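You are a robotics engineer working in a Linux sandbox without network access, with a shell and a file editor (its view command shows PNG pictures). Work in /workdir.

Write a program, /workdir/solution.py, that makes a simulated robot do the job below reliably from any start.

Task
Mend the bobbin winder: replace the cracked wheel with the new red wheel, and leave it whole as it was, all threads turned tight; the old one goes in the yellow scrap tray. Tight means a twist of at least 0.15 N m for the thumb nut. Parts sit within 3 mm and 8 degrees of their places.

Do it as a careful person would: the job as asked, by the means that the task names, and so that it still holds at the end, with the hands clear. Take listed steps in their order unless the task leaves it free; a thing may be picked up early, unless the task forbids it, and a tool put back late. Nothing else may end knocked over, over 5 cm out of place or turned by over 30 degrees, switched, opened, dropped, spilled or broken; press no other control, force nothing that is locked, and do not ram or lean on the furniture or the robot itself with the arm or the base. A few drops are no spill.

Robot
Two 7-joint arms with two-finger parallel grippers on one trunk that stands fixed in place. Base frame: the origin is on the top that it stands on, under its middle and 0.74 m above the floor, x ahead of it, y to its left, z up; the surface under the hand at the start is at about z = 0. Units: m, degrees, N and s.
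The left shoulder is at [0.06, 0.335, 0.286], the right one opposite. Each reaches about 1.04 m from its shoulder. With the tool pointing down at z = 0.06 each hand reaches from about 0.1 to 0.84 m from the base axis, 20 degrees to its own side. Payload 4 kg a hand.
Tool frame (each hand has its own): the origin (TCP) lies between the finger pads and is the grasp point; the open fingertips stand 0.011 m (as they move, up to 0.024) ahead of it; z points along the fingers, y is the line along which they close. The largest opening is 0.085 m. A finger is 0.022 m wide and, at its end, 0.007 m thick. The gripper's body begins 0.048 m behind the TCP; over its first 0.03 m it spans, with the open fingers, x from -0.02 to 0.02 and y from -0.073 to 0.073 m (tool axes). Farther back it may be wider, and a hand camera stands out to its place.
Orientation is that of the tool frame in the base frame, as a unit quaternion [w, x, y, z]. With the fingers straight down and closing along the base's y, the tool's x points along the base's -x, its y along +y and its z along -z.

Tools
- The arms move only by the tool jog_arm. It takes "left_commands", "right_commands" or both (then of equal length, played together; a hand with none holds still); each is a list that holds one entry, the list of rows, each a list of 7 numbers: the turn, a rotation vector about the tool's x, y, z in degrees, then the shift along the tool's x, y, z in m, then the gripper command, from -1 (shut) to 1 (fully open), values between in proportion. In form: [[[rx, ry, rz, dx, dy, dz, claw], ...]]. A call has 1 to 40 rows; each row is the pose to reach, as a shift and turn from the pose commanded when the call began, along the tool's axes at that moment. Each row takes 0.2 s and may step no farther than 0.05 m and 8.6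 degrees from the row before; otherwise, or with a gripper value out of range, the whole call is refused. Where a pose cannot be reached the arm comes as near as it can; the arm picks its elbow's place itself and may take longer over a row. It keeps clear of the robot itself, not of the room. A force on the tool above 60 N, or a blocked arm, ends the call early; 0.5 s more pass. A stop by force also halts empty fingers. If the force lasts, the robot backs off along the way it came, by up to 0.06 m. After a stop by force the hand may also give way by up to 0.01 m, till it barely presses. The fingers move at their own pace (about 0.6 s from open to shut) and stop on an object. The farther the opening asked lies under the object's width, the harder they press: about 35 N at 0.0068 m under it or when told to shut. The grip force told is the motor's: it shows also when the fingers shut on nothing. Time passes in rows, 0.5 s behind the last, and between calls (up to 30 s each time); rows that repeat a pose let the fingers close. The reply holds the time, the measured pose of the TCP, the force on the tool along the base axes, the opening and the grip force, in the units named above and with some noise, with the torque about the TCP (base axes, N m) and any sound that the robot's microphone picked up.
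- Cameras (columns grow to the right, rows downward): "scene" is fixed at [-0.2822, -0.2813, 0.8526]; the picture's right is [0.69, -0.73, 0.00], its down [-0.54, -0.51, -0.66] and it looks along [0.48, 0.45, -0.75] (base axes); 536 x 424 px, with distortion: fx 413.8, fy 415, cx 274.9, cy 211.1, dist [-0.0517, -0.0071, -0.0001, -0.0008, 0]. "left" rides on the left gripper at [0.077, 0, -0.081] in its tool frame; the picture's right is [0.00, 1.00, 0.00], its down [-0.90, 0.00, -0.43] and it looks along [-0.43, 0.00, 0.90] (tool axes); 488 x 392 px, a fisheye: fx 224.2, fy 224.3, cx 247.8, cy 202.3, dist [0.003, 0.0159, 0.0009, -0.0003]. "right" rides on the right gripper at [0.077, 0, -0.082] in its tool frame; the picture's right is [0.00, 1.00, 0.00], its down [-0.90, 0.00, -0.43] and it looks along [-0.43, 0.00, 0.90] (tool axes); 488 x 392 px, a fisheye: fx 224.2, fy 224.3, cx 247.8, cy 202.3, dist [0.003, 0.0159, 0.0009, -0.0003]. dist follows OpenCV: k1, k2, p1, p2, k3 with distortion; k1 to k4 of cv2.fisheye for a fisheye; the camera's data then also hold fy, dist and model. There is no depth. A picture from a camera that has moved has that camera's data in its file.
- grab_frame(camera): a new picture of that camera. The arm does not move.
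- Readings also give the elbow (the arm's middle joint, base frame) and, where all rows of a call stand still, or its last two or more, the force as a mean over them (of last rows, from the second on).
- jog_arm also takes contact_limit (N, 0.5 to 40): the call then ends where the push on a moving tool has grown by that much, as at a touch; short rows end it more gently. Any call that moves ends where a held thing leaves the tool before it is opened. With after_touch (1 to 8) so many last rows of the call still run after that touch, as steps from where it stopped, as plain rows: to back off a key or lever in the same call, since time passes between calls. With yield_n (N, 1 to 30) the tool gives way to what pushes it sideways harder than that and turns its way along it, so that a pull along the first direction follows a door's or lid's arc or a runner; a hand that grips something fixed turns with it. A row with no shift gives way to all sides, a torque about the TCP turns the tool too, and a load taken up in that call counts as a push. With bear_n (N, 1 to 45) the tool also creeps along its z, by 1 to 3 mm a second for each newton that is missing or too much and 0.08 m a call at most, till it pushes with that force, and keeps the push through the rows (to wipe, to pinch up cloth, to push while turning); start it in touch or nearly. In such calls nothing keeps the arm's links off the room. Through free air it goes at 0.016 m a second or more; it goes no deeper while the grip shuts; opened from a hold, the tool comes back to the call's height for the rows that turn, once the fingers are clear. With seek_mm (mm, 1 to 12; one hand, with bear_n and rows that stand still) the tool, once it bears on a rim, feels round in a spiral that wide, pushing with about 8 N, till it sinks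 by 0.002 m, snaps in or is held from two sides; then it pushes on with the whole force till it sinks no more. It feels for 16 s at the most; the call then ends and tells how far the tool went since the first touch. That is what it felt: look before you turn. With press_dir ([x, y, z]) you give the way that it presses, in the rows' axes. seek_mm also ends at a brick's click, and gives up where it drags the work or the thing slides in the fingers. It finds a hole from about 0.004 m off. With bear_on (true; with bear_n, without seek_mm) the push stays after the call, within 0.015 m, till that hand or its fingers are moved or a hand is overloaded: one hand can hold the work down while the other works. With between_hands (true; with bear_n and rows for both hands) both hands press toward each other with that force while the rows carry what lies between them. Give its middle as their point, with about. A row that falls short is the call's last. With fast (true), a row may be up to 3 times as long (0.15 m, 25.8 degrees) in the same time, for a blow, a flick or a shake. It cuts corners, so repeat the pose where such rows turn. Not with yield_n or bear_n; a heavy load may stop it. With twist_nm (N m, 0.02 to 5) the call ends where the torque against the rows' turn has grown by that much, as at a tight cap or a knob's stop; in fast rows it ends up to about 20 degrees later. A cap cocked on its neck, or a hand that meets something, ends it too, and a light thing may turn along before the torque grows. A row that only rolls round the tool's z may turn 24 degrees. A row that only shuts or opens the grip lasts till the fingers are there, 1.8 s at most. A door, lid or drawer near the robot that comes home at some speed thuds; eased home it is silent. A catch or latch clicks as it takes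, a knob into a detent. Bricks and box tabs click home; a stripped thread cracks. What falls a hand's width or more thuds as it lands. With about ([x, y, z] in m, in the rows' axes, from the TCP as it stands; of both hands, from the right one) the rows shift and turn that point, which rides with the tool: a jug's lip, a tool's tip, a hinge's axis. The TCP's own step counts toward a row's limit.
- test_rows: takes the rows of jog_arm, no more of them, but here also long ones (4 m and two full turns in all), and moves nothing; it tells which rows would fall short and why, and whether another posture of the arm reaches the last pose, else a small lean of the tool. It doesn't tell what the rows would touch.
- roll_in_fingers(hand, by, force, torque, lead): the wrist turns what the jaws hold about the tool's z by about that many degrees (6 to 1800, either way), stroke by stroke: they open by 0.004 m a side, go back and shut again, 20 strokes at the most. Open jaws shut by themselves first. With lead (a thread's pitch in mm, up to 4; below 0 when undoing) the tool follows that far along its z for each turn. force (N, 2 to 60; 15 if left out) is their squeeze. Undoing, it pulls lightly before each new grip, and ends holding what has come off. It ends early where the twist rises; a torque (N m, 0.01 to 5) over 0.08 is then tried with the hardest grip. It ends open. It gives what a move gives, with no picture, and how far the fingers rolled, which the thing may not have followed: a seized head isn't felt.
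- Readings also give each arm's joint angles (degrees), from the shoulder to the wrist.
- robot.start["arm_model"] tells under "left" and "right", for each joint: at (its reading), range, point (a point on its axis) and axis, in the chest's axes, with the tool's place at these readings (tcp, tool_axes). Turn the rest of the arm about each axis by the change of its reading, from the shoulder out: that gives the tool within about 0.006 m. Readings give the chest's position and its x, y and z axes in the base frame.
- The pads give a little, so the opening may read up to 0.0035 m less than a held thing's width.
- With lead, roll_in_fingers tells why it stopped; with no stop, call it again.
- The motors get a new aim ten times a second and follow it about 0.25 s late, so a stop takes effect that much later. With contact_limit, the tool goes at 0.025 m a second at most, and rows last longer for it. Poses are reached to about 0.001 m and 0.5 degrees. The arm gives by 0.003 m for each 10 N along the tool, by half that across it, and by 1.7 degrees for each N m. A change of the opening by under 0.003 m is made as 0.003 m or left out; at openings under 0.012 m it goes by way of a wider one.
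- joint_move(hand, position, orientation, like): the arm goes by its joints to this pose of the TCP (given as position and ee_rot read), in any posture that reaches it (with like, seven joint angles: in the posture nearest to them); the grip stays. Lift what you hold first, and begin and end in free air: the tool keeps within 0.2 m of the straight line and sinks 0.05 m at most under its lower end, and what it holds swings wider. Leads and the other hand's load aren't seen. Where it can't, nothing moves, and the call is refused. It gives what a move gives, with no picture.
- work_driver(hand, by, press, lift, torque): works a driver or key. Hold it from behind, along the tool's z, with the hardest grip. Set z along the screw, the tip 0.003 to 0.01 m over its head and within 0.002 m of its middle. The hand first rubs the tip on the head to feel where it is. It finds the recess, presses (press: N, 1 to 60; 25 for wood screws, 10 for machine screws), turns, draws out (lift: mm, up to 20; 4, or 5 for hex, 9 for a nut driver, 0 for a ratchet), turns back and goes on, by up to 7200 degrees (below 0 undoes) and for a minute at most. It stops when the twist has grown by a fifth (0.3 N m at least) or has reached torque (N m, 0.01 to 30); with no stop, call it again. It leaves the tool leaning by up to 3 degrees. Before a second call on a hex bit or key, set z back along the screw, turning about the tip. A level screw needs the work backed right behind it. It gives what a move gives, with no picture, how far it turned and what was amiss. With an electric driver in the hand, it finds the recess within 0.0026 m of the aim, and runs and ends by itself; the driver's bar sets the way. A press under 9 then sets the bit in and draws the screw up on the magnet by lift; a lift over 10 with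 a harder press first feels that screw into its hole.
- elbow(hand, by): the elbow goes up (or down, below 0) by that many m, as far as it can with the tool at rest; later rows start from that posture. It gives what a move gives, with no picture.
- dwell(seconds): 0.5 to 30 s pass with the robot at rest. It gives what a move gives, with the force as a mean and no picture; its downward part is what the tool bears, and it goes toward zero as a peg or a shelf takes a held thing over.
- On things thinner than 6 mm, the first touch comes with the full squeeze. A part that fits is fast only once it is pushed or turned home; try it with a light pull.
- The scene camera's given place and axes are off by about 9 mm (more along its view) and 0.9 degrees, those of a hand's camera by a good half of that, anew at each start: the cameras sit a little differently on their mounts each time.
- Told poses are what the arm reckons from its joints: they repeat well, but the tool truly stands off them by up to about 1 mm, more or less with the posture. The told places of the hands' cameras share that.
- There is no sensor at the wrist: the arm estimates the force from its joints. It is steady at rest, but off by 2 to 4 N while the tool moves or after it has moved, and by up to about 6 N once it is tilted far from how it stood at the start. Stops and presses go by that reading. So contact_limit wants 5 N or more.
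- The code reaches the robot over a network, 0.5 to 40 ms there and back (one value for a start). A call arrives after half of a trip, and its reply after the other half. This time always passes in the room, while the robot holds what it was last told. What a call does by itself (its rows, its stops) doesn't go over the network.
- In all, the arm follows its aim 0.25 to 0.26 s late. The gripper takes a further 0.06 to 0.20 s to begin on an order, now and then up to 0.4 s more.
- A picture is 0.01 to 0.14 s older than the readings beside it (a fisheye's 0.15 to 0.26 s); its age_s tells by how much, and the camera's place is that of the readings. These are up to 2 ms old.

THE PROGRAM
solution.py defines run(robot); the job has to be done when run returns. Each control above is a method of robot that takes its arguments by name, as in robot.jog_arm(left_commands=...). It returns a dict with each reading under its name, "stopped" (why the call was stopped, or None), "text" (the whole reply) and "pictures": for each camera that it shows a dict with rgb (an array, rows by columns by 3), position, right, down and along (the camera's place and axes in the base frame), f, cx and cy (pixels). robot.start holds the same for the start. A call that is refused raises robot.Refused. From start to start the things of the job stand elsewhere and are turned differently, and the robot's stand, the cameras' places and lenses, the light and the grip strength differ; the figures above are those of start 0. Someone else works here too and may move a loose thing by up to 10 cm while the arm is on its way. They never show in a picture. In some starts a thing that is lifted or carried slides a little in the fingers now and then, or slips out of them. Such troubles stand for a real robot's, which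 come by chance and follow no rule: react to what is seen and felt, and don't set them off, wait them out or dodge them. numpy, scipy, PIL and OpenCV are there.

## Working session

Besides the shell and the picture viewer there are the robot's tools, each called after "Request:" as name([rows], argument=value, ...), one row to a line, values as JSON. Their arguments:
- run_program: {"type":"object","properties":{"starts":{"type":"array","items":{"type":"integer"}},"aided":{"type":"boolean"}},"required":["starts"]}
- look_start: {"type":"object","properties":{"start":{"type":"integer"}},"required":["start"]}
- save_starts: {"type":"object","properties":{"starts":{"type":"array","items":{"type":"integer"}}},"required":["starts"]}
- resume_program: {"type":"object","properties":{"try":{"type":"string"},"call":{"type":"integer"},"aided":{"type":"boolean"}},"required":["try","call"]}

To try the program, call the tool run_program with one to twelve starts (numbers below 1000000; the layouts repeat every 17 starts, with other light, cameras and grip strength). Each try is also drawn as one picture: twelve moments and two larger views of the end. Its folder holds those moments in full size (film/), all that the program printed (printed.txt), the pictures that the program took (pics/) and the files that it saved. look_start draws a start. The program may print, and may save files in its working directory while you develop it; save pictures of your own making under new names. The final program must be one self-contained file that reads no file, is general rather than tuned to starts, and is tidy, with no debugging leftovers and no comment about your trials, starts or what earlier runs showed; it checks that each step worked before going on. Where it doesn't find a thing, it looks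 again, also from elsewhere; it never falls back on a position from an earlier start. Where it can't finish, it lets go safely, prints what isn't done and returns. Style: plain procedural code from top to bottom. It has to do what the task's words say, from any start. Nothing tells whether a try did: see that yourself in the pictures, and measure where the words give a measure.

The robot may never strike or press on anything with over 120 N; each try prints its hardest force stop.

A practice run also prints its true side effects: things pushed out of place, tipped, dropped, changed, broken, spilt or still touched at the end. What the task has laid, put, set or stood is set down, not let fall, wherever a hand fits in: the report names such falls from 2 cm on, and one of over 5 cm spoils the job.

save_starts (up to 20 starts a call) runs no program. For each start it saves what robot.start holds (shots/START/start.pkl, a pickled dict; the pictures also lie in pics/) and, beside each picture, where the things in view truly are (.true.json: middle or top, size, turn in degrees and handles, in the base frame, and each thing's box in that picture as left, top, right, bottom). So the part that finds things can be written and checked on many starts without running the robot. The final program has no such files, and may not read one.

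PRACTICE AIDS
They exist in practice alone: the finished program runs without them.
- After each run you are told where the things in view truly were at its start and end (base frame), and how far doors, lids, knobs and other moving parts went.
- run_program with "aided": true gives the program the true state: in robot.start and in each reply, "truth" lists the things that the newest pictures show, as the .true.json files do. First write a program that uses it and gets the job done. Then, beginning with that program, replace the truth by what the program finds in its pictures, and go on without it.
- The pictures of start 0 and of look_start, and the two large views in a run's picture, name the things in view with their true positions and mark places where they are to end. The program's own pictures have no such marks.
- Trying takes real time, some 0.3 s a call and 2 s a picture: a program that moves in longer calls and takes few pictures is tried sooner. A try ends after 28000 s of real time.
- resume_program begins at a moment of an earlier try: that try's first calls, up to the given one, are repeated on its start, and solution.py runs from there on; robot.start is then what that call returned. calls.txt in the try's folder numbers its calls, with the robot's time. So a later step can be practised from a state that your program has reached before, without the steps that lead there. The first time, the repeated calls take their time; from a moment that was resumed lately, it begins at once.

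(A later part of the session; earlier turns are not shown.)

View /workdir/runs/010_start3/film.png

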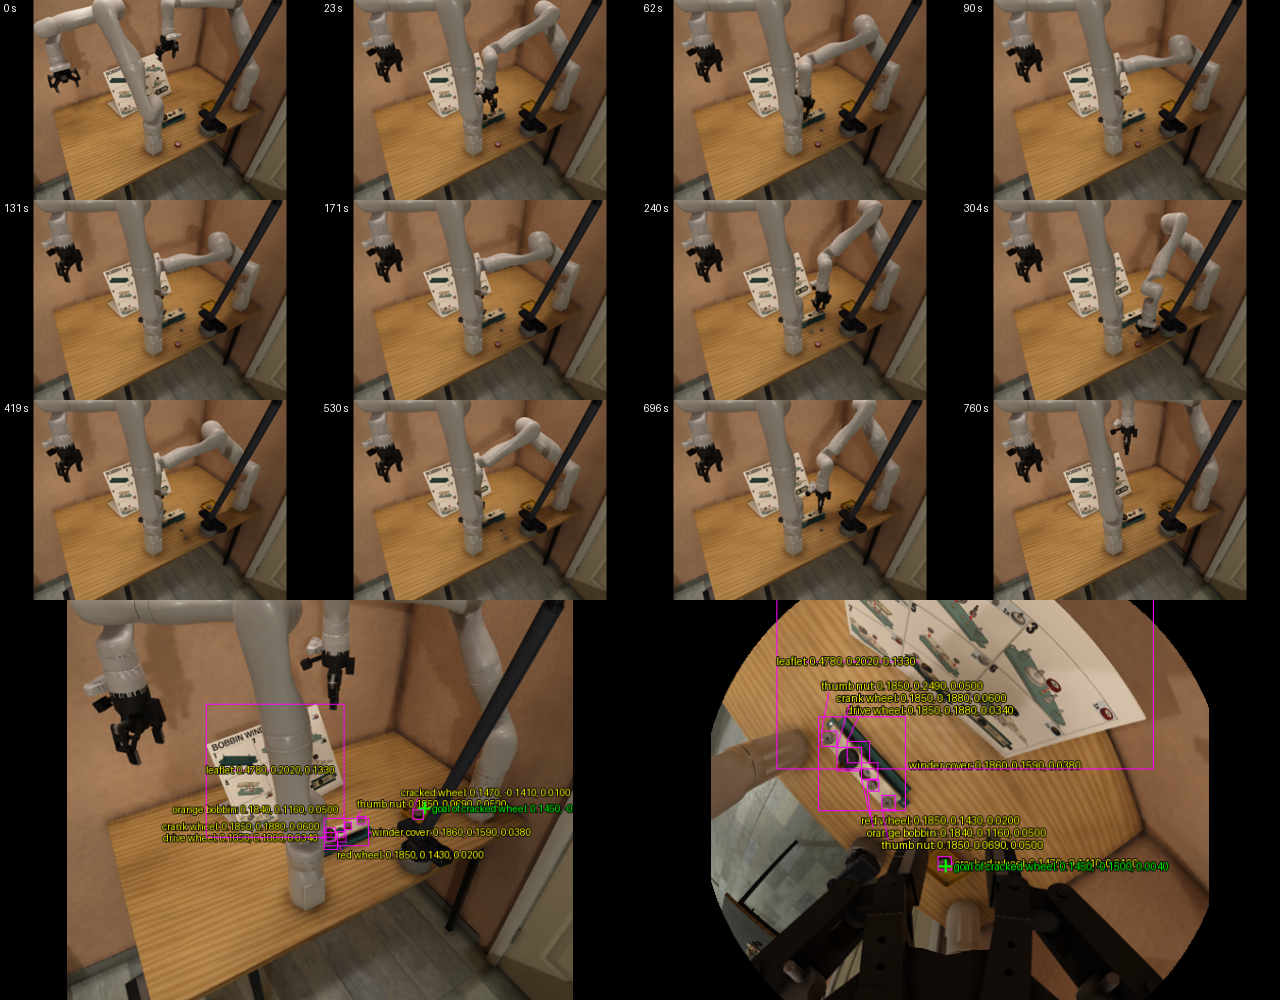

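```bash
cd /workdir && ls runs/010_start3 && wc runs/010_*/log.txt && grep -v '^ *[0-9.]* *#\|  pic ' runs/010_start3/log.txt | cut -c1-260
```

```text
bare.npy
calls.txt
film
film.png
log.txt
pics
printed.txt
recs.pkl
solution.py
   228   6099  34880 runs/010_start1/log.txt
   223   6065  35000 runs/010_start11/log.txt
   298   8005  47600 runs/010_start2/log.txt
   426  11483  66263 runs/010_start3/log.txt
  1175  31652 183743 total
   0.0 ===== get_ready () real 0
  13.6 survey {'winder': [0.1849, 0.1588, 0.0, -91.1], 'leaflet': [0.384, 0.1785, 0.0, -78.7]} cpu 3.0
  13.6 choose right [0.1859, 0.2088, 0.125, -1.1, 0.0] 
  18.8 choose right [0.1839, 0.1088, 0.125, -1.1, 0.0] 
  20.1 choose right [0.1849, 0.1588, 0.125, 88.9, 0.0] 
  23.2 choose right [0.1845, 0.1388, 0.125, 178.9, 0.0] 
  26.4 fit_mount (array([ 4.8,  1. , -2.5]), array([-0.7 , -0.27,  0.02]), [0.185, 0.1579, 0.0, -90.4], np.float64(-90.37)) 
  26.4 search ('tray', [0.1511, -0.1469, 0.0, 89.2], 0.32, 'TRUE [0.145, -0.15] z[0.0, 0.025] yaw -90.0 tilt 0 d=[np.float64(6.1), np.float64(3.1)]') 
  26.4 search ('tray', [0.1489, -0.1535, 0.0, 88.1], 0.41, 'TRUE [0.145, -0.15] z[0.0, 0.025] yaw -90.0 tilt 0 d=[np.float64(3.9), np.float64(-3.5)]') 
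  26.4 search ('tray', [0.1428, -0.1521, 0.0, 89.0], 0.44, 'TRUE [0.145, -0.15] z[0.0, 0.025] yaw -90.0 tilt 0 d=[np.float64(-2.2), np.float64(-2.1)]') 
  26.4 search ('red wheel', [0.0061, 0.2093, 0.0, 0.0], 0.59, 'TRUE [0.003, 0.21] z[0.0, 0.012] yaw 159.0 tilt 0 d=[np.float64(3.1), np.float64(-0.7)]') 
  26.4 search ('red wheel', [0.0054, 0.2062, 0.0, 0.0], 0.48, 'TRUE [0.003, 0.21] z[0.0, 0.012] yaw 159.0 tilt 0 d=[np.float64(2.4), np.float64(-3.8)]') 
  26.4 search ('red wheel', [0.0015, 0.208, 0.0, 0.0], 0.28, 'TRUE [0.003, 0.21] z[0.0, 0.012] yaw 159.0 tilt 0 d=[np.float64(-1.5), np.float64(-2.0)]') 
  26.4 choose right [0.305, 0.1129, 0.025, 104.6, 0.0] 
  26.4 {'winder': [0.185, 0.1579, 0.0, -90.4], 'leaflet': [0.38, 0.181, 0.0, -79.7], 'tray': [0.1428, -0.1521, 0.0, 89.0], 'red wheel': [0.0061, 0.2093, 0.0, 0.0]} reserved [0.305, 0.1129, 104.6304]
  26.4 ===== take_off ('bobbin',) real 63
  26.4 choose right [0.1847, 0.1149, 0.0707, 89.6, 0.0] 
  38.0 check_hold bobbin [ 0.1 -0.  26.9] 180.0 -> [ 0.7  0.7 26.9] 180.0 TRUE [0.185, 0.116] z[0.044, 0.056] yaw -90.0 tilt 2 d=[np.float64(0.6), np.float64(-0.6)]
  38.0    seat by grip minus seat [  0.9   0.6  -0.  360. ]
  41.3 choose right [0.08, 0.1278, 0.0269, 90.0, 0.0] 
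  50.7 ===== take_off ('crank',) real 103
  51.8 choose right [0.1852, 0.1869, 0.0693, -0.4, 0.0] 
  60.2 check_hold crank [-0.2 -0.  25.6] -89.9 -> [-0.8 -1.1 25.6] -85.5 TRUE [0.185, 0.188] z[0.044, 0.076] yaw -91.0 tilt 1 d=[np.float64(-0.5), np.float64(-0.3)]
  60.2    seat by grip minus seat [-0.6  0.8  0.   4.4]
  63.5 choose right [0.2751, 0.293, 0.0256, 45.0, 0.0] 
  73.2 ===== take_off ('first nut',) real 145
  74.3 choose right [0.1856, 0.2479, 0.0697, 90.0, 0.0] 
  80.6 stroke_middle rel -60 
 182.9 lifts_off True {'first nut': np.float64(2257.8071334311035), 'second nut': 0} 
 184.2 choose right [0.0954, 0.1883, 0.0276, 45.0, 0.0] 
 193.8 ===== take_off ('second nut',) real 364
 195.1 choose right [0.1844, 0.0679, 0.0697, 75.0, 0.0] 
 201.2 stroke_middle rel 0 
 295.7 lifts_off True {'second nut': np.float64(2256.2895606291954)} 
 297.1 choose right [0.0206, 0.1422, 0.0267, 135.0, 0.0] 
 307.2 ===== take_off ('cover',) real 574
 308.5 choose right [0.185, 0.1579, 0.0589, 89.6, 0.0] 
 315.4 check_hold cover [ 0.7 -0.  25. ] -180 -> [ 0.  -0.1 25. ] -179.6 TRUE [0.186, 0.159] z[0.034, 0.044] yaw -90.0 tilt 1 d=[np.float64(-0.7), np.float64(-1.8)]
 315.4    seat by grip minus seat [ 0.3 -0.6  0.   0.2]
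 319.4 choose right [0.29, 0.1272, 0.025, 89.6, 0.0] 
 329.8 ===== scrap ('cracked wheel',) real 619
 330.9 choose right [0.1849, 0.1419, 0.0399, 89.6, 0.0] 
 337.5 check_hold cracked wheel [ 0.   0.  26.1] 179.8 -> [-0.1 -0.2 26.1] 179.8 TRUE [0.185, 0.143] z[0.014, 0.027] yaw -90.0 tilt 2 d=[np.float64(-0.4), np.float64(-1.3)]
 337.5    seat by grip minus seat [-2.0e-01 -1.0e-01 -0.0e+00  3.6e+02]
 340.5 choose right [0.1452, -0.1379, 0.032, 45.0, -7.0] 
 343.9 search ('tray', [0.1467, -0.1539, 0.0, -90.8], 0.11, 'TRUE [0.145, -0.15] z[0.0, 0.025] yaw -90.0 tilt 0 d=[np.float64(1.7), np.float64(-3.9)]') 
 350.7 search ('tray', [0.1476, -0.1504, 0.0, -90.0], 0.2, 'TRUE [0.145, -0.15] z[0.0, 0.025] yaw -90.0 tilt 0 d=[np.float64(2.6), np.float64(-0.4)]') 
 350.7 search ('cracked wheel', [0.1471, -0.1413, 0.004, 0.0], 0.35, 'TRUE [0.147, -0.141] z[0.004, 0.016] yaw -134.0 tilt 0 d=[np.float64(0.1), np.float64(-0.3)]') 
 350.7 sight ('cracked wheel', [0.1471, -0.1414, 0.004, 224.9], 0.36, 'moved', array([0.2, 0.3]), 'TRUE [0.147, -0.141] z[0.004, 0.016] yaw -134.0 tilt 0 d=[np.float64(0.1), np.float64(-0.4)]') 
 350.7 ===== put_back ('red wheel',) real 660
 352.0 find_route [[0.149, -0.139, 0.12, 45.1, -7.0], [0.148, 0.035, 0.12, 45.1, -7.0], [0.148, 0.035, 0.12, 120.0, 0.0], [0.006, 0.209, 0.12, 120.0, 0.0], [0.006, 0.209, 0.09, 120.0, 0.0]] 
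 352.0 choose right [0.0061, 0.2093, 0.0259, 120.0, 0.0] 
 352.0 find_route [[0.149, -0.139, 0.12, 45.1, -7.0], [0.148, 0.035, 0.12, 45.1, -7.0], [0.148, 0.035, 0.12, 120.0, 0.0], [0.006, 0.209, 0.12, 120.0, 0.0], [0.006, 0.209, 0.09, 120.0, 0.0]] 
 357.9 search ('red wheel', [0.0042, 0.2087, 0.0, 0.0], 0.58, 'TRUE [0.003, 0.21] z[0.0, 0.012] yaw 159.0 tilt 0 d=[np.float64(1.2), np.float64(-1.3)]') 
 357.9 sight ('red wheel', [0.0042, 0.2087, 0.0, 0.0], 0.58, 'moved', array([-1.9, -0.6]), 'TRUE [0.003, 0.21] z[0.0, 0.012] yaw 159.0 tilt 0 d=[np.float64(1.2), np.float64(-1.3)]') 
 364.5 find_route [[0.004, 0.209, 0.09, 120.0, -0.0], [0.045, 0.126, 0.09, 120.0, -0.0], [0.045, 0.126, 0.09, 89.6, 0.0], [0.185, 0.142, 0.09, 89.6, 0.0], [0.185, 0.142, 0.09, 89.6, 0.0]] 
 364.5 choose right [0.1849, 0.1419, 0.0396, 89.6, 0.0] 
 364.5 find_route [[0.004, 0.209, 0.09, 120.0, -0.0], [0.045, 0.126, 0.09, 120.0, -0.0], [0.045, 0.126, 0.09, 89.6, 0.0], [0.185, 0.142, 0.09, 89.6, 0.0], [0.185, 0.142, 0.09, 89.6, 0.0]] 
 368.8 check_hold red wheel [-0.  -0.  25.6] -119.9 -> [ 1.1 -0.  25.6] -119.9 TRUE [0.185, 0.143] z[0.064, 0.076] yaw 128.0 tilt 0 d=[np.float64(-0.4), np.float64(-0.3)]
 373.0 push_home short 0.3 side [0.1 0.6] 
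 375.4 sight ('red wheel', [0.1848, 0.1419, 0.014, -30.3], 0.48, 'moved', array([-0.1,  0.1]), 'TRUE [0.185, 0.143] z[0.014, 0.026] yaw 128.0 tilt 0 d=[np.float64(-0.2), np.float64(-1.1)]') 
 375.4 ===== put_back ('cover',) real 703
 376.8 choose right [0.2901, 0.1284, 0.0249, 89.8, 0.0] 
 378.7 search ('cover', [0.2903, 0.1268, 0.0, -89.9], 0.58, 'TRUE [0.29, 0.129] z[0.0, 0.009] yaw -90.0 tilt 0 d=[np.float64(0.3), np.float64(-2.2)]') cpu 1.5
 378.7 sight ('cover', [0.2904, 0.1268, 0.0, -89.8], 0.59, 'moved', array([ 0.3, -1.6]), 'TRUE [0.29, 0.129] z[0.0, 0.009] yaw -90.0 tilt 0 d=[np.float64(0.4), np.float64(-2.2)]') 
 386.7 choose right [0.185, 0.1582, 0.0586, 89.6, 0.0] 
 388.6 check_hold cover [-0.4 -0.  24.6] -180 -> [ 1.  -0.4 24.6] -180.1 TRUE [0.184, 0.16] z[0.083, 0.093] yaw -90.0 tilt 0 d=[np.float64(-0.3), np.float64(-0.5)]
 393.7 push_home short 0.2 side [-0.   0.2] 
 396.4 sight ('cover', [0.1857, 0.1569, 0.034, -90.3], 0.48, 'moved', array([ 0.8, -0.9]), 'TRUE [0.186, 0.159] z[0.034, 0.043] yaw -90.0 tilt 0 d=[np.float64(-0.3), np.float64(-2.1)]') 
 396.4 ===== put_back ('first nut',) real 745
 397.3 choose right [0.0949, 0.1882, 0.0267, 45.0, 0.0] 
 399.6 search ('first nut', [0.0947, 0.1878, 0.0, 0.0], 0.17, 'TRUE [0.095, 0.189] z[0.0, 0.015] yaw -45.0 tilt 0 d=[np.float64(-0.3), np.float64(-1.2)]') 
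 399.6 sight ('first nut', [0.0947, 0.1878, 0.0, 221.7], 0.16, 'moved', array([-0.1, -0.4]), 'TRUE [0.095, 0.189] z[0.0, 0.015] yaw -45.0 tilt 0 d=[np.float64(-0.3), np.float64(-1.2)]') 
 405.7 choose right [0.1856, 0.2473, 0.0754, 90.0, 0.0] 
 407.7 stroke_middle rel -60 
 408.6 check_hold first nut [ 0.5 -0.  26.4] 176.4 -> [ 0.8  0.2 26.4] 176.4 TRUE [0.186, 0.249] z[0.099, 0.114] yaw 3.0 tilt 2 d=[np.float64(-0.4), np.float64(-1.1)]
 419.4 lifts_off False {} 
 420.3 stroke_middle rel -60 
 529.5 twist_reaches True {'first nut': np.float64(-47.80221456476646)} TRUE [0.185, 0.249] z[0.043, 0.057] yaw -23.0 tilt 0 d=[np.float64(0.6), np.float64(-1.1)] 
 546.6 twist_reaches False {'first nut': np.float64(-47.80221456476646)} TRUE [0.185, 0.249] z[0.043, 0.057] yaw -24.0 tilt 0 d=[np.float64(0.6), np.float64(-1.1)] 
 560.3 twist_reaches True {'first nut': np.float64(-47.80221456476646)} TRUE [0.185, 0.249] z[0.043, 0.057] yaw -24.0 tilt 0 d=[np.float64(0.6), np.float64(-1.1)] 
 561.9 ===== put_back ('second nut',) real 1079
 561.9 find_route [[0.185, 0.248, 0.12, 49.5, -0.1], [0.053, 0.146, 0.12, 49.5, -0.1], [0.053, 0.146, 0.12, 120.0, 0.0], [0.02, 0.142, 0.12, 120.0, 0.0], [0.02, 0.142, 0.09, 120.0, 0.0]] 
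 561.9 choose right [0.0198, 0.1422, 0.0267, 120.0, 0.0] 
 561.9 find_route [[0.185, 0.248, 0.12, 49.5, -0.1], [0.053, 0.146, 0.12, 49.5, -0.1], [0.053, 0.146, 0.12, 120.0, 0.0], [0.02, 0.142, 0.12, 120.0, 0.0], [0.02, 0.142, 0.09, 120.0, 0.0]] 
 566.2 search ('second nut', [0.0202, 0.1425, 0.0, 0.0], 0.22, 'TRUE [0.02, 0.143] z[0.0, 0.015] yaw -3.0 tilt 0 d=[np.float64(0.2), np.float64(-0.5)]') 
 566.2 sight ('second nut', [0.0203, 0.1424, 0.0, 256.5], 0.22, 'moved', array([0.4, 0.3]), 'TRUE [0.02, 0.143] z[0.0, 0.015] yaw -3.0 tilt 0 d=[np.float64(0.3), np.float64(-0.6)]') 
 572.1 choose right [0.1844, 0.068, 0.0762, 75.0, 0.0] 
 574.6 stroke_middle rel 0 
 577.3 check_hold second nut [-0.1  0.  27.2] 136.5 -> [-0.6 -0.2 27.2] 136.5 TRUE [0.185, 0.068] z[0.098, 0.113] yaw 24.0 tilt 1 d=[np.float64(-0.3), np.float64(-0.7)]
 587.8 lifts_off False {'first nut': 0} 
 588.8 stroke_middle rel 0 
 695.9 twist_reaches False {'first nut': 0, 'second nut': np.float64(-24.290303976677393)} TRUE [0.185, 0.069] z[0.043, 0.057] yaw -4.0 tilt 0 d=[np.float64(-0.6), np.float64(-1.1)] 
 705.2 twist_reaches False {'first nut': 0, 'second nut': np.float64(-24.290303976677393)} TRUE [0.185, 0.069] z[0.043, 0.057] yaw -5.0 tilt 0 d=[np.float64(-0.6), np.float64(-1.1)] 
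 718.6 twist_reaches True {'first nut': 0, 'second nut': np.float64(-24.290303976677393)} TRUE [0.185, 0.069] z[0.043, 0.057] yaw -4.0 tilt 0 d=[np.float64(-0.6), np.float64(-1.1)] 
 720.1 ===== put_back ('crank',) real 1431
 720.1 choose right [0.2746, 0.294, 0.0253, 44.9, 0.0] 
 723.0 search ('crank', [0.2752, 0.2917, 0.0, -42.1], 0.46, 'TRUE [0.275, 0.294] z[0.0, 0.032] yaw -45.0 tilt 0 d=[np.float64(0.2), np.float64(-2.3)]') 
 723.0 sight ('crank', [0.2752, 0.2917, 0.0, -42.7], 0.48, 'moved', array([ 0.6, -2.3]), 'TRUE [0.275, 0.294] z[0.0, 0.032] yaw -45.0 tilt 0 d=[np.float64(0.2), np.float64(-2.3)]') 
 730.0 choose right [0.1861, 0.1868, 0.0698, -2.9, 0.0] 
 732.1 check_hold crank [-0.9  0.  25.8] -87.5 -> [ 0.2 -0.2 25.8] -89.6 TRUE [0.186, 0.188] z[0.094, 0.126] yaw -93.0 tilt 0 d=[np.float64(0.2), np.float64(-0.5)]
 736.2 push_home short 0.1 side [0.2 0.6] 
 738.9 sight ('crank', [0.1847, 0.1877, 0.044, -88.1], 0.53, 'moved', array([-0.5,  0.9]), 'TRUE [0.185, 0.188] z[0.044, 0.076] yaw -91.0 tilt 0 d=[np.float64(-0.3), np.float64(-0.3)]') 
 738.9 ===== put_back ('bobbin',) real 1467
 738.9 choose right [0.0803, 0.1284, 0.0267, 90.0, 0.0] 
 742.4 search ('bobbin', [0.0806, 0.1284, 0.0, 0.0], 0.42, 'TRUE [0.08, 0.13] z[0.0, 0.012] yaw -90.0 tilt 0 d=[np.float64(0.6), np.float64(-1.6)]') 
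 742.4 sight ('bobbin', [0.0805, 0.1285, 0.0, 270.1], 0.42, 'moved', array([0.3, 0.1]), 'TRUE [0.08, 0.13] z[0.0, 0.012] yaw -90.0 tilt 0 d=[np.float64(0.5), np.float64(-1.5)]') 
 748.5 choose right [0.1847, 0.1146, 0.0704, 89.6, 0.0] 
 750.2 check_hold bobbin [ 0.3 -0.  26.4] -179.9 -> [ 0.6  0.6 26.4] -179.9 TRUE [0.185, 0.116] z[0.094, 0.106] yaw -90.0 tilt 0 d=[np.float64(0.6), np.float64(-1.1)]
 754.5 push_home short -1.8 side [ 0.2 -0.2] 
 757.3 sight ('bobbin', [0.185, 0.1148, 0.044, -90.3], 0.26, 'moved', array([ 0.3, -0.1]), 'TRUE [0.184, 0.116] z[0.044, 0.055] yaw -91.0 tilt 0 d=[np.float64(1.0), np.float64(-1.2)]') 
 760.0 end real 1502
```

```bash
cd /workdir && awk '$1>=405 && $1<=562' runs/010_start3/log.txt | cut -c1-330
```

```text
 405.7   #213 r jog 7  [0.0948, 0.1879, 0.0897, 45.3, -0.0] w 0.0261 26.0 F [0.7, 0.2, -1.2] el [0.11, -0.05, 0.6]  right joints allow a turn about the tool's z of: [160.0, -30.0]
 405.7 choose right [0.1856, 0.2473, 0.0754, 90.0, 0.0] 
 407.7   #215 r jog 7  [0.1856, 0.2466, 0.1257, 89.8, 0.1] w 0.0261 25.7 F [-0.3, -1.4, 0.2] el [0.18, -0.04, 0.57]  right joints allow a turn about the tool's z of: [210.0, -30.0]
 407.7 stroke_middle rel -60 
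 408.6   #217 r jog 2  [0.1854, 0.2471, 0.1255, 92.9, 0.1] w 0.0261 25.8 F [-0.9, 0.4, 0.0] el [0.18, -0.04, 0.56]  right joints allow a turn about the tool's z of: [220.0, -30.0]
 408.6   pic 218 right
 408.6 check_hold first nut [ 0.5 -0.  26.4] 176.4 -> [ 0.8  0.2 26.4] 176.4 TRUE [0.186, 0.249] z[0.099, 0.114] yaw 3.0 tilt 2 d=[np.float64(-0.4), np.float64(-1.1)]
 409.9   #219 r jog 4  [0.1853, 0.247, 0.0875, 92.9, 0.1] w 0.0261 25.9 F [-0.4, 0.1, 0.1] el [0.19, -0.03, 0.55]  right joints allow a turn about the tool's z of: [220.0, -30.0]
 413.0   #220 r jog 14 {'contact_limit': 5} [0.1848, 0.2472, 0.0753, 92.9, 0.2] w 0.0261 25.5 F [-0.5, -0.1, 1.2] el [0.19, -0.02, 0.54] STOP stopped in row 13 (right hand): the force on the tool changed by as much as was asked; the commanded pose now lies on the row's li right joints allow a turn about the tool's z of: [220.0, 
 417.5   #221 r jog 19 {'bear_n': 4} [0.1843, 0.2489, 0.0751, -57.6, -0.1] w 0.0261 25.9 F [-1.7, -0.3, 3.2] el [0.08, -0.0, 0.55]  right joints allow a turn about the tool's z of: [70.0, -180.0]
 419.4   #222 r jog 9 {'contact_limit': 7} [0.1843, 0.2489, 0.0751, -57.7, -0.1] w 0.0261 26.1 F [-0.4, -0.3, 0.9] el [0.08, -0.0, 0.55] STOP stopped in row 7 (right hand): the force on the tool changed by as much as was asked; the commanded pose now lies on the row's lin right joints allow a turn about the tool's z of: [70.0, -
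 419.4 lifts_off False {} 
 420.3   #223 r jog 1  [0.1855, 0.2485, 0.0749, -57.3, 0.0] w 0.0359 0.0 F [-1.2, -0.6, -0.1] el [0.08, -0.0, 0.55]  right joints allow a turn about the tool's z of: [70.0, -180.0]
 420.3 stroke_middle rel -60 
 423.4   #225 r jog 11  [0.1867, 0.248, 0.0747, 93.2, 0.1] w 0.0359 0.0 F [0.2, -0.7, 1.1] el [0.25, -0.03, 0.51]  right joints allow a turn about the tool's z of: [220.0, -30.0]
 426.4   #226 r jog 11 {'twist_nm': 0.2} [0.1848, 0.2486, 0.0764, -57.4, -0.2] w 0.0261 25.6 F [-3.0, -0.3, 0.5] el [0.02, 0.02, 0.52]  right joints allow a turn about the tool's z of: [60.0, -180.0]
 429.9   #227 r jog 12  [0.1862, 0.2484, 0.0755, 93.0, 0.0] w 0.0359 0.1 F [-0.6, -0.4, 0.8] el [0.24, -0.03, 0.52]  right joints allow a turn about the tool's z of: [220.0, -30.0]
 433.8   #228 r jog 11 {'twist_nm': 0.2} [0.1843, 0.249, 0.075, -57.4, -0.3] w 0.0261 25.5 F [-2.8, 1.1, -0.4] el [0.03, 0.02, 0.52]  right joints allow a turn about the tool's z of: [70.0, -180.0]
 437.3   #229 r jog 12  [0.1856, 0.2476, 0.0746, 92.9, 0.1] w 0.0359 0.1 F [-1.0, -0.3, 1.1] el [0.23, -0.03, 0.53]  right joints allow a turn about the tool's z of: [220.0, -30.0]
 440.7   #230 r jog 11 {'twist_nm': 0.2} [0.1847, 0.2489, 0.0744, -57.5, -0.4] w 0.0261 25.7 F [-4.5, 0.1, 1.4] el [0.02, 0.02, 0.52]  right joints allow a turn about the tool's z of: [70.0, -180.0]
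 443.9   #231 r jog 12  [0.1864, 0.248, 0.0745, 93.0, -0.2] w 0.0359 0.1 F [-1.2, -0.2, 1.1] el [0.24, -0.03, 0.52]  right joints allow a turn about the tool's z of: [220.0, -30.0]
 448.7   #232 r jog 11 {'twist_nm': 0.2} [0.1845, 0.2486, 0.0739, -57.2, -0.3] w 0.0261 25.5 F [-3.9, 0.7, 1.8] el [0.02, 0.02, 0.52]  right joints allow a turn about the tool's z of: [70.0, -180.0]
 452.1   #233 r jog 12  [0.1855, 0.248, 0.0733, 92.8, 0.0] w 0.0359 0.0 F [-0.2, -0.6, 1.3] el [0.21, -0.03, 0.53]  right joints allow a turn about the tool's z of: [220.0, -30.0]
 456.2   #234 r jog 11 {'twist_nm': 0.2} [0.1846, 0.2483, 0.0731, -57.6, -0.3] w 0.0261 25.8 F [-2.3, 3.8, 0.4] el [0.01, 0.02, 0.51]  right joints allow a turn about the tool's z of: [40.0, -180.0]
 459.7   #235 r jog 12  [0.1856, 0.2474, 0.0727, 93.1, -0.1] w 0.0359 0.0 F [-0.6, -0.5, 0.4] el [0.23, -0.03, 0.53]  right joints allow a turn about the tool's z of: [220.0, -30.0]
 462.7   #236 r jog 11 {'twist_nm': 0.2} [0.1843, 0.2489, 0.0725, -57.6, -0.6] w 0.0261 25.5 F [-2.7, 2.4, 0.4] el [0.01, 0.02, 0.51]  right joints allow a turn about the tool's z of: [40.0, -180.0]
 466.0   #237 r jog 12  [0.1864, 0.2474, 0.0725, 92.8, 0.0] w 0.0359 0.0 F [1.3, 0.3, 0.6] el [0.23, -0.03, 0.53]  right joints allow a turn about the tool's z of: [220.0, -30.0]
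 469.3   #238 r jog 11 {'twist_nm': 0.2} [0.1845, 0.249, 0.0732, -57.5, -0.2] w 0.0261 26.1 F [-2.3, -0.7, 2.9] el [0.01, 0.02, 0.51]  right joints allow a turn about the tool's z of: [40.0, -180.0]
 472.5   #239 r jog 12  [0.1849, 0.2483, 0.0719, 92.9, 0.1] w 0.0359 0.1 F [-0.8, -0.1, 0.6] el [0.23, -0.03, 0.52]  right joints allow a turn about the tool's z of: [220.0, -30.0]
 475.8   #240 r jog 11 {'twist_nm': 0.2} [0.185, 0.2481, 0.0727, -57.6, -0.1] w 0.0261 26.2 F [-2.0, 1.9, 0.1] el [0.02, 0.02, 0.52]  right joints allow a turn about the tool's z of: [70.0, -180.0]
 479.1   #241 r jog 12  [0.1863, 0.248, 0.0725, 92.8, -0.1] w 0.0359 0.1 F [-0.6, -1.0, 0.9] el [0.21, -0.03, 0.53]  right joints allow a turn about the tool's z of: [220.0, -30.0]
 482.3   #242 r jog 11 {'twist_nm': 0.2} [0.1845, 0.2489, 0.0719, -57.7, -0.4] w 0.0261 25.5 F [-1.7, 2.7, -0.3] el [0.01, 0.02, 0.51]  right joints allow a turn about the tool's z of: [40.0, -180.0]
 485.5   #243 r jog 12  [0.1852, 0.2473, 0.072, 92.9, -0.2] w 0.0359 0.0 F [-0.3, -0.2, 0.2] el [0.23, -0.03, 0.52]  right joints allow a turn about the tool's z of: [220.0, -30.0]
 488.9   #244 r jog 11 {'twist_nm': 0.2} [0.1844, 0.2489, 0.0715, -57.4, -0.4] w 0.0261 25.8 F [-3.4, 1.0, 2.1] el [0.02, 0.02, 0.52]  right joints allow a turn about the tool's z of: [70.0, -180.0]
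 492.2   #245 r jog 12  [0.1854, 0.248, 0.0718, 92.8, -0.2] w 0.0359 0.0 F [-0.4, -0.5, 0.7] el [0.22, -0.03, 0.53]  right joints allow a turn about the tool's z of: [220.0, -30.0]
 495.9   #246 r jog 11 {'twist_nm': 0.2} [0.185, 0.2483, 0.0704, -57.6, -0.3] w 0.0261 25.9 F [-2.4, 1.2, 1.3] el [0.02, 0.02, 0.52]  right joints allow a turn about the tool's z of: [70.0, -180.0]
 499.2   #247 r jog 12  [0.1859, 0.2478, 0.07, 93.0, 0.2] w 0.0359 0.1 F [-0.7, 0.0, 1.1] el [0.22, -0.03, 0.53]  right joints allow a turn about the tool's z of: [220.0, -30.0]
 503.2   #248 r jog 11 {'twist_nm': 0.2} [0.1847, 0.2487, 0.0698, -57.5, -0.3] w 0.0261 26.5 F [-2.2, 2.0, -0.5] el [0.02, 0.02, 0.52]  right joints allow a turn about the tool's z of: [70.0, -180.0]
 506.5   #249 r jog 12  [0.1858, 0.2478, 0.0699, 92.8, 0.1] w 0.0359 0.1 F [-0.9, -1.1, 0.1] el [0.22, -0.03, 0.53]  right joints allow a turn about the tool's z of: [220.0, -30.0]
 509.8   #250 r jog 11 {'twist_nm': 0.2} [0.1847, 0.2485, 0.07, -57.5, -0.1] w 0.0261 25.5 F [-3.8, 1.5, 1.2] el [0.02, 0.02, 0.52]  right joints allow a turn about the tool's z of: [70.0, -180.0]
 513.1   #251 r jog 12  [0.186, 0.2481, 0.0697, 92.9, 0.1] w 0.0359 0.1 F [1.1, 0.2, 0.4] el [0.22, -0.03, 0.53]  right joints allow a turn about the tool's z of: [220.0, -30.0]
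 515.8   #252 r jog 11 {'twist_nm': 0.2} [0.1861, 0.2481, 0.0701, -10.7, 0.0] w 0.0254 25.6 F [1.6, 0.7, 1.1] el [0.1, -0.0, 0.55] STOP stopped in row 10 (right hand): the torque grew by the amount asked; the commanded pose is now the measured one right joints allow a turn about the tool's z of: [110.0, -130.0]
 517.9   #253 r jog 7  [0.1846, 0.2478, 0.0694, 55.5, -0.0] w 0.0363 0.1 F [-0.2, 0.0, 1.3] el [0.14, -0.01, 0.55]  right joints allow a turn about the tool's z of: [180.0, -70.0]
 529.5   #254 r rol 0 {'by': 60, 'force': 25, 'torque': 0.32, 'lead': 1.0} [0.1842, 0.2473, 0.0695, 48.8, -0.1] w 0.0382 0.1 F [-0.9, 1.1, 1.1] el [0.14, -0.01, 0.55] STOP the twist at the wrist rose to the torque asked for fingers rolled: 2.0 | strokes: 2
 529.5   pic 255 right
 529.5 twist_reaches True {'first nut': np.float64(-47.80221456476646)} TRUE [0.185, 0.249] z[0.043, 0.057] yaw -23.0 tilt 0 d=[np.float64(0.6), np.float64(-1.1)] 
 530.6   #256 r jog 3  [0.1857, 0.2476, 0.0695, 55.5, -0.1] w 0.0355 0.0 F [-0.5, 0.1, 1.5] el [0.14, -0.01, 0.55]  right joints allow a turn about the tool's z of: [180.0, -70.0]
 546.6   #257 r rol 0 {'by': 60, 'force': 25, 'torque': 0.32, 'lead': 1.0} [0.1849, 0.2483, 0.0692, -8.9, 0.1] w 0.0382 0.1 F [0.0, -0.1, 1.1] el [0.11, -0.01, 0.55]  fingers rolled: 60.0 | strokes: 3
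 546.6   pic 258 right
 546.6 twist_reaches False {'first nut': np.float64(-47.80221456476646)} TRUE [0.185, 0.249] z[0.043, 0.057] yaw -24.0 tilt 0 d=[np.float64(0.6), np.float64(-1.1)] 
 548.5   #259 r jog 7  [0.1853, 0.2482, 0.0692, 55.8, 0.0] w 0.0355 0.0 F [0.1, 0.3, 1.0] el [0.15, -0.02, 0.55]  right joints allow a turn about the tool's z of: [180.0, -70.0]
 560.3   #260 r rol 0 {'by': 60, 'force': 25, 'torque': 0.2, 'lead': 1.0} [0.1849, 0.2482, 0.0702, 49.5, -0.1] w 0.0382 0.0 F [0.1, 0.5, 0.3] el [0.15, -0.01, 0.55] STOP the twist at the wrist rose to the torque asked for fingers rolled: 2.0 | strokes: 2
 560.3   pic 261 right
 560.3 twist_reaches True {'first nut': np.float64(-47.80221456476646)} TRUE [0.185, 0.249] z[0.043, 0.057] yaw -24.0 tilt 0 d=[np.float64(0.6), np.float64(-1.1)] 
 561.9   #262 r jog 5  [0.1851, 0.2481, 0.1202, 49.5, 0.0] w 0.0382 0.0 F [-1.1, -0.2, 0.6] el [0.15, -0.03, 0.57]  right joints allow a turn about the tool's z of: [170.0, -70.0]
 561.9 ===== put_back ('second nut',) real 1079
 561.9 find_route [[0.185, 0.248, 0.12, 49.5, -0.1], [0.053, 0.146, 0.12, 49.5, -0.1], [0.053, 0.146, 0.12, 120.0, 0.0], [0.02, 0.142, 0.12, 120.0, 0.0], [0.02, 0.142, 0.09, 120.0, 0.0]] 
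 561.9 choose right [0.0198, 0.1422, 0.0267, 120.0, 0.0] 
 561.9 find_route [[0.185, 0.248, 0.12, 49.5, -0.1], [0.053, 0.146, 0.12, 49.5, -0.1], [0.053, 0.146, 0.12, 120.0, 0.0], [0.02, 0.142, 0.12, 120.0, 0.0], [0.02, 0.142, 0.09, 120.0, 0.0]] 
```

```bash
cd /workdir && awk '$1>=670 && $1<=721' runs/010_start3/log.txt | cut -c1-420; awk '$1>=80 && $1<=110' runs/010_start3/log.txt | cut -c1-420; head -c 1500 runs/010_start3/calls.txt
```

```text
 671.4   #306 r jog 11 {'twist_nm': 0.2} [0.1848, 0.068, 0.0697, -2.7, 0.1] w 0.0254 25.2 F [3.0, 2.6, 2.3] el [0.11, -0.1, 0.63]  right joints allow a turn about the tool's z of: [140.0, -310.0]
 674.8   #307 r jog 12  [0.1843, 0.0677, 0.0696, 147.7, 0.0] w 0.0363 0.0 F [0.1, 0.5, 0.4] el [0.22, -0.13, 0.62]  right joints allow a turn about the tool's z of: [290.0, -160.0]
 678.1   #308 r jog 11 {'twist_nm': 0.2} [0.1852, 0.0681, 0.0703, 10.1, 0.1] w 0.0254 26.0 F [0.9, 0.6, 0.8] el [0.12, -0.1, 0.64] STOP stopped in row 11 (right hand): the torque grew by the amount asked; the commanded pose is now the measured one right joints allow a turn about the tool's z of: [160.0, -300.0]
 680.6   #309 r jog 9  [0.184, 0.0683, 0.0694, 111.0, 0.1] w 0.0363 0.0 F [-0.5, 0.0, 0.5] el [0.19, -0.12, 0.63]  right joints allow a turn about the tool's z of: [260.0, -200.0]
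 695.9   #310 r rol 0 {'by': 60, 'force': 25, 'torque': 0.32, 'lead': 1.0} [0.1848, 0.068, 0.069, 49.3, -0.1] w 0.0386 0.1 F [-0.5, -0.1, 0.6] el [0.16, -0.11, 0.63]  fingers rolled: 60.0 | strokes: 2
 695.9   pic 311 right
 695.9 twist_reaches False {'first nut': 0, 'second nut': np.float64(-24.290303976677393)} TRUE [0.185, 0.069] z[0.043, 0.057] yaw -4.0 tilt 0 d=[np.float64(-0.6), np.float64(-1.1)] 
 697.6   #312 r jog 6  [0.1839, 0.0681, 0.0703, 110.9, -0.4] w 0.0359 0.0 F [-0.6, -0.2, 0.4] el [0.2, -0.13, 0.63]  right joints allow a turn about the tool's z of: [260.0, -200.0]
 705.2   #313 r rol 0 {'by': 60, 'force': 25, 'torque': 0.32, 'lead': 1.0} [0.1847, 0.0684, 0.0697, 50.6, -0.0] w 0.0386 0.0 F [-1.0, -0.2, 0.7] el [0.16, -0.11, 0.63]  fingers rolled: 60.0 | strokes: 1
 705.2   pic 314 right
 705.2 twist_reaches False {'first nut': 0, 'second nut': np.float64(-24.290303976677393)} TRUE [0.185, 0.069] z[0.043, 0.057] yaw -5.0 tilt 0 d=[np.float64(-0.6), np.float64(-1.1)] 
 706.9   #315 r jog 6  [0.1843, 0.0673, 0.0702, 110.1, -0.1] w 0.0359 0.0 F [-0.4, 0.0, 0.2] el [0.2, -0.13, 0.63]  right joints allow a turn about the tool's z of: [260.0, -200.0]
 718.6   #316 r rol 0 {'by': 60, 'force': 25, 'torque': 0.2, 'lead': 1.0} [0.1848, 0.0682, 0.0702, 100.1, -0.0] w 0.0398 0.1 F [-0.6, 0.5, 1.5] el [0.2, -0.13, 0.63] STOP the twist at the wrist rose to the torque asked for fingers rolled: 1.0 | strokes: 2
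 718.6   pic 317 right
 718.6 twist_reaches True {'first nut': 0, 'second nut': np.float64(-24.290303976677393)} TRUE [0.185, 0.069] z[0.043, 0.057] yaw -4.0 tilt 0 d=[np.float64(-0.6), np.float64(-1.1)] 
 720.1   #318 r jog 5  [0.185, 0.0678, 0.1201, 100.1, -0.0] w 0.0398 0.0 F [0.0, -1.7, 0.4] el [0.19, -0.16, 0.65]  right joints allow a turn about the tool's z of: [240.0, -210.0]
 720.1 ===== put_back ('crank',) real 1431
 720.1 choose right [0.2746, 0.294, 0.0253, 44.9, 0.0] 
  80.6   #56 r jog 1  [0.1848, 0.2481, 0.0699, 90.0, 0.2] w 0.0261 25.4 F [-2.0, -0.2, 1.3] el [0.11, -0.01, 0.55]  right joints allow a turn about the tool's z of: [200.0, -30.0]
  80.6 stroke_middle rel -60 
  84.0   #58 r jog 12  [0.1857, 0.248, 0.0696, -57.4, -0.1] w 0.0359 0.2 F [1.2, 0.0, 0.5] el [0.0, 0.02, 0.51]  right joints allow a turn about the tool's z of: [30.0, -180.0]
  87.0   #59 r jog 11  [0.1847, 0.249, 0.0698, 93.3, 0.0] w 0.0261 26.3 F [-0.1, 3.0, 0.1] el [0.22, -0.02, 0.53]  right joints allow a turn about the tool's z of: [220.0, -30.0]
  90.3   #60 r jog 12  [0.1853, 0.2482, 0.0707, -57.4, -0.1] w 0.0359 0.0 F [0.4, -0.4, 0.3] el [0.01, 0.02, 0.51]  right joints allow a turn about the tool's z of: [40.0, -180.0]
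  93.7   #61 r jog 11  [0.1847, 0.2489, 0.0704, 93.3, 0.2] w 0.0261 25.5 F [-2.1, 1.6, 0.5] el [0.23, -0.03, 0.52]  right joints allow a turn about the tool's z of: [220.0, -30.0]
  97.0   #62 r jog 12  [0.1861, 0.2475, 0.0705, -57.5, -0.2] w 0.0359 0.1 F [0.7, -1.1, 0.1] el [0.02, 0.02, 0.52]  right joints allow a turn about the tool's z of: [70.0, -180.0]
 100.2   #63 r jog 11  [0.1845, 0.2496, 0.0701, 93.4, 0.1] w 0.0261 25.8 F [-1.5, 1.9, 0.3] el [0.22, -0.03, 0.53]  right joints allow a turn about the tool's z of: [220.0, -30.0]
 103.5   #64 r jog 12  [0.1851, 0.2476, 0.0704, -57.2, 0.1] w 0.0359 0.0 F [0.3, 0.1, 0.1] el [0.02, 0.02, 0.52]  right joints allow a turn about the tool's z of: [70.0, -180.0]
 106.8   #65 r jog 11  [0.1847, 0.2486, 0.0705, 93.1, -0.1] w 0.0261 26.2 F [-2.5, 1.0, 0.9] el [0.22, -0.03, 0.53]  right joints allow a turn about the tool's z of: [220.0, -30.0]
1 5.1 s jog_arm
2 6.2 s jog_arm
3 8.0 s jog_arm
4 8.0 s grab_frame
5 10.9 s jog_arm
6 10.9 s grab_frame
7 13.6 s jog_arm
8 13.7 s grab_frame
9 16.4 s test_rows
10 18.8 s jog_arm
11 18.8 s grab_frame
12 18.8 s test_rows
13 20.1 s jog_arm
14 20.1 s grab_frame
15 20.1 s test_rows
16 23.2 s jog_arm
17 23.2 s grab_frame
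18 23.3 s test_rows
19 26.4 s jog_arm
20 26.4 s grab_frame
21 30.0 s test_rows
22 30.0 s test_rows
23 33.9 s jog_arm
24 34.8 s jog_arm
25 36.9 s jog_arm
26 38.0 s jog_arm
27 38.0 s grab_frame
28 40.0 s jog_arm
29 41.3 s jog_arm
30 41.7 s test_rows
31 43.6 s jog_arm
32 44.6 s jog_arm
33 48.1 s jog_arm
34 49.0 s jog_arm
35 50.7 s jog_arm
36 51.8 s jog_arm
37 51.8 s test_rows
38 55.5 s jog_arm
39 56.4 s jog_arm
40 58.5 s jog_arm
41 60.2 s jog_arm
42 60.2 s grab_frame
43 62.0 s jog_arm
44 63.5 s jog_arm
45 63.9 s test_rows
46 66.0 s jog_arm
47 66.9 s jog_arm
48 70.6 s jog_arm
49 71.5 s jog_arm
50 73.2 s jog_arm
51 74.3 s jog_arm
52 74.3 s test_rows
53 76.6 s jog_arm
54 77.5 s jog_arm
55 79.7 s jog_arm
56 80.6 s jog_arm
57 80.6 s test_rows
58 84.0 s jog_arm
59 87.0 s jog_arm
60 90.3 s jog_arm
61 93.7 s jog_arm
62 97.0 s jog_arm
63 100.2 s jog_arm
64 103.5 s jog_arm
65 106.8 s jog_arm
66 110.1 s jog_arm
67 113.4 s jog_arm
68 117.2 s jog_arm
69 120.2 s jog_arm
70 123.5 s jog_arm
71 127.0 s jog_arm
72 130.6 s jog_arm
73 133.9 s jog_arm
74 137.2 s jog_arm
75 140.2 s jog_arm
76 144.3 s jog_arm
77 147.4 s jog_arm
78 150.6 s jog_arm
79 153.9 s jog_arm
80 157.6 s jog_arm
81 160
```

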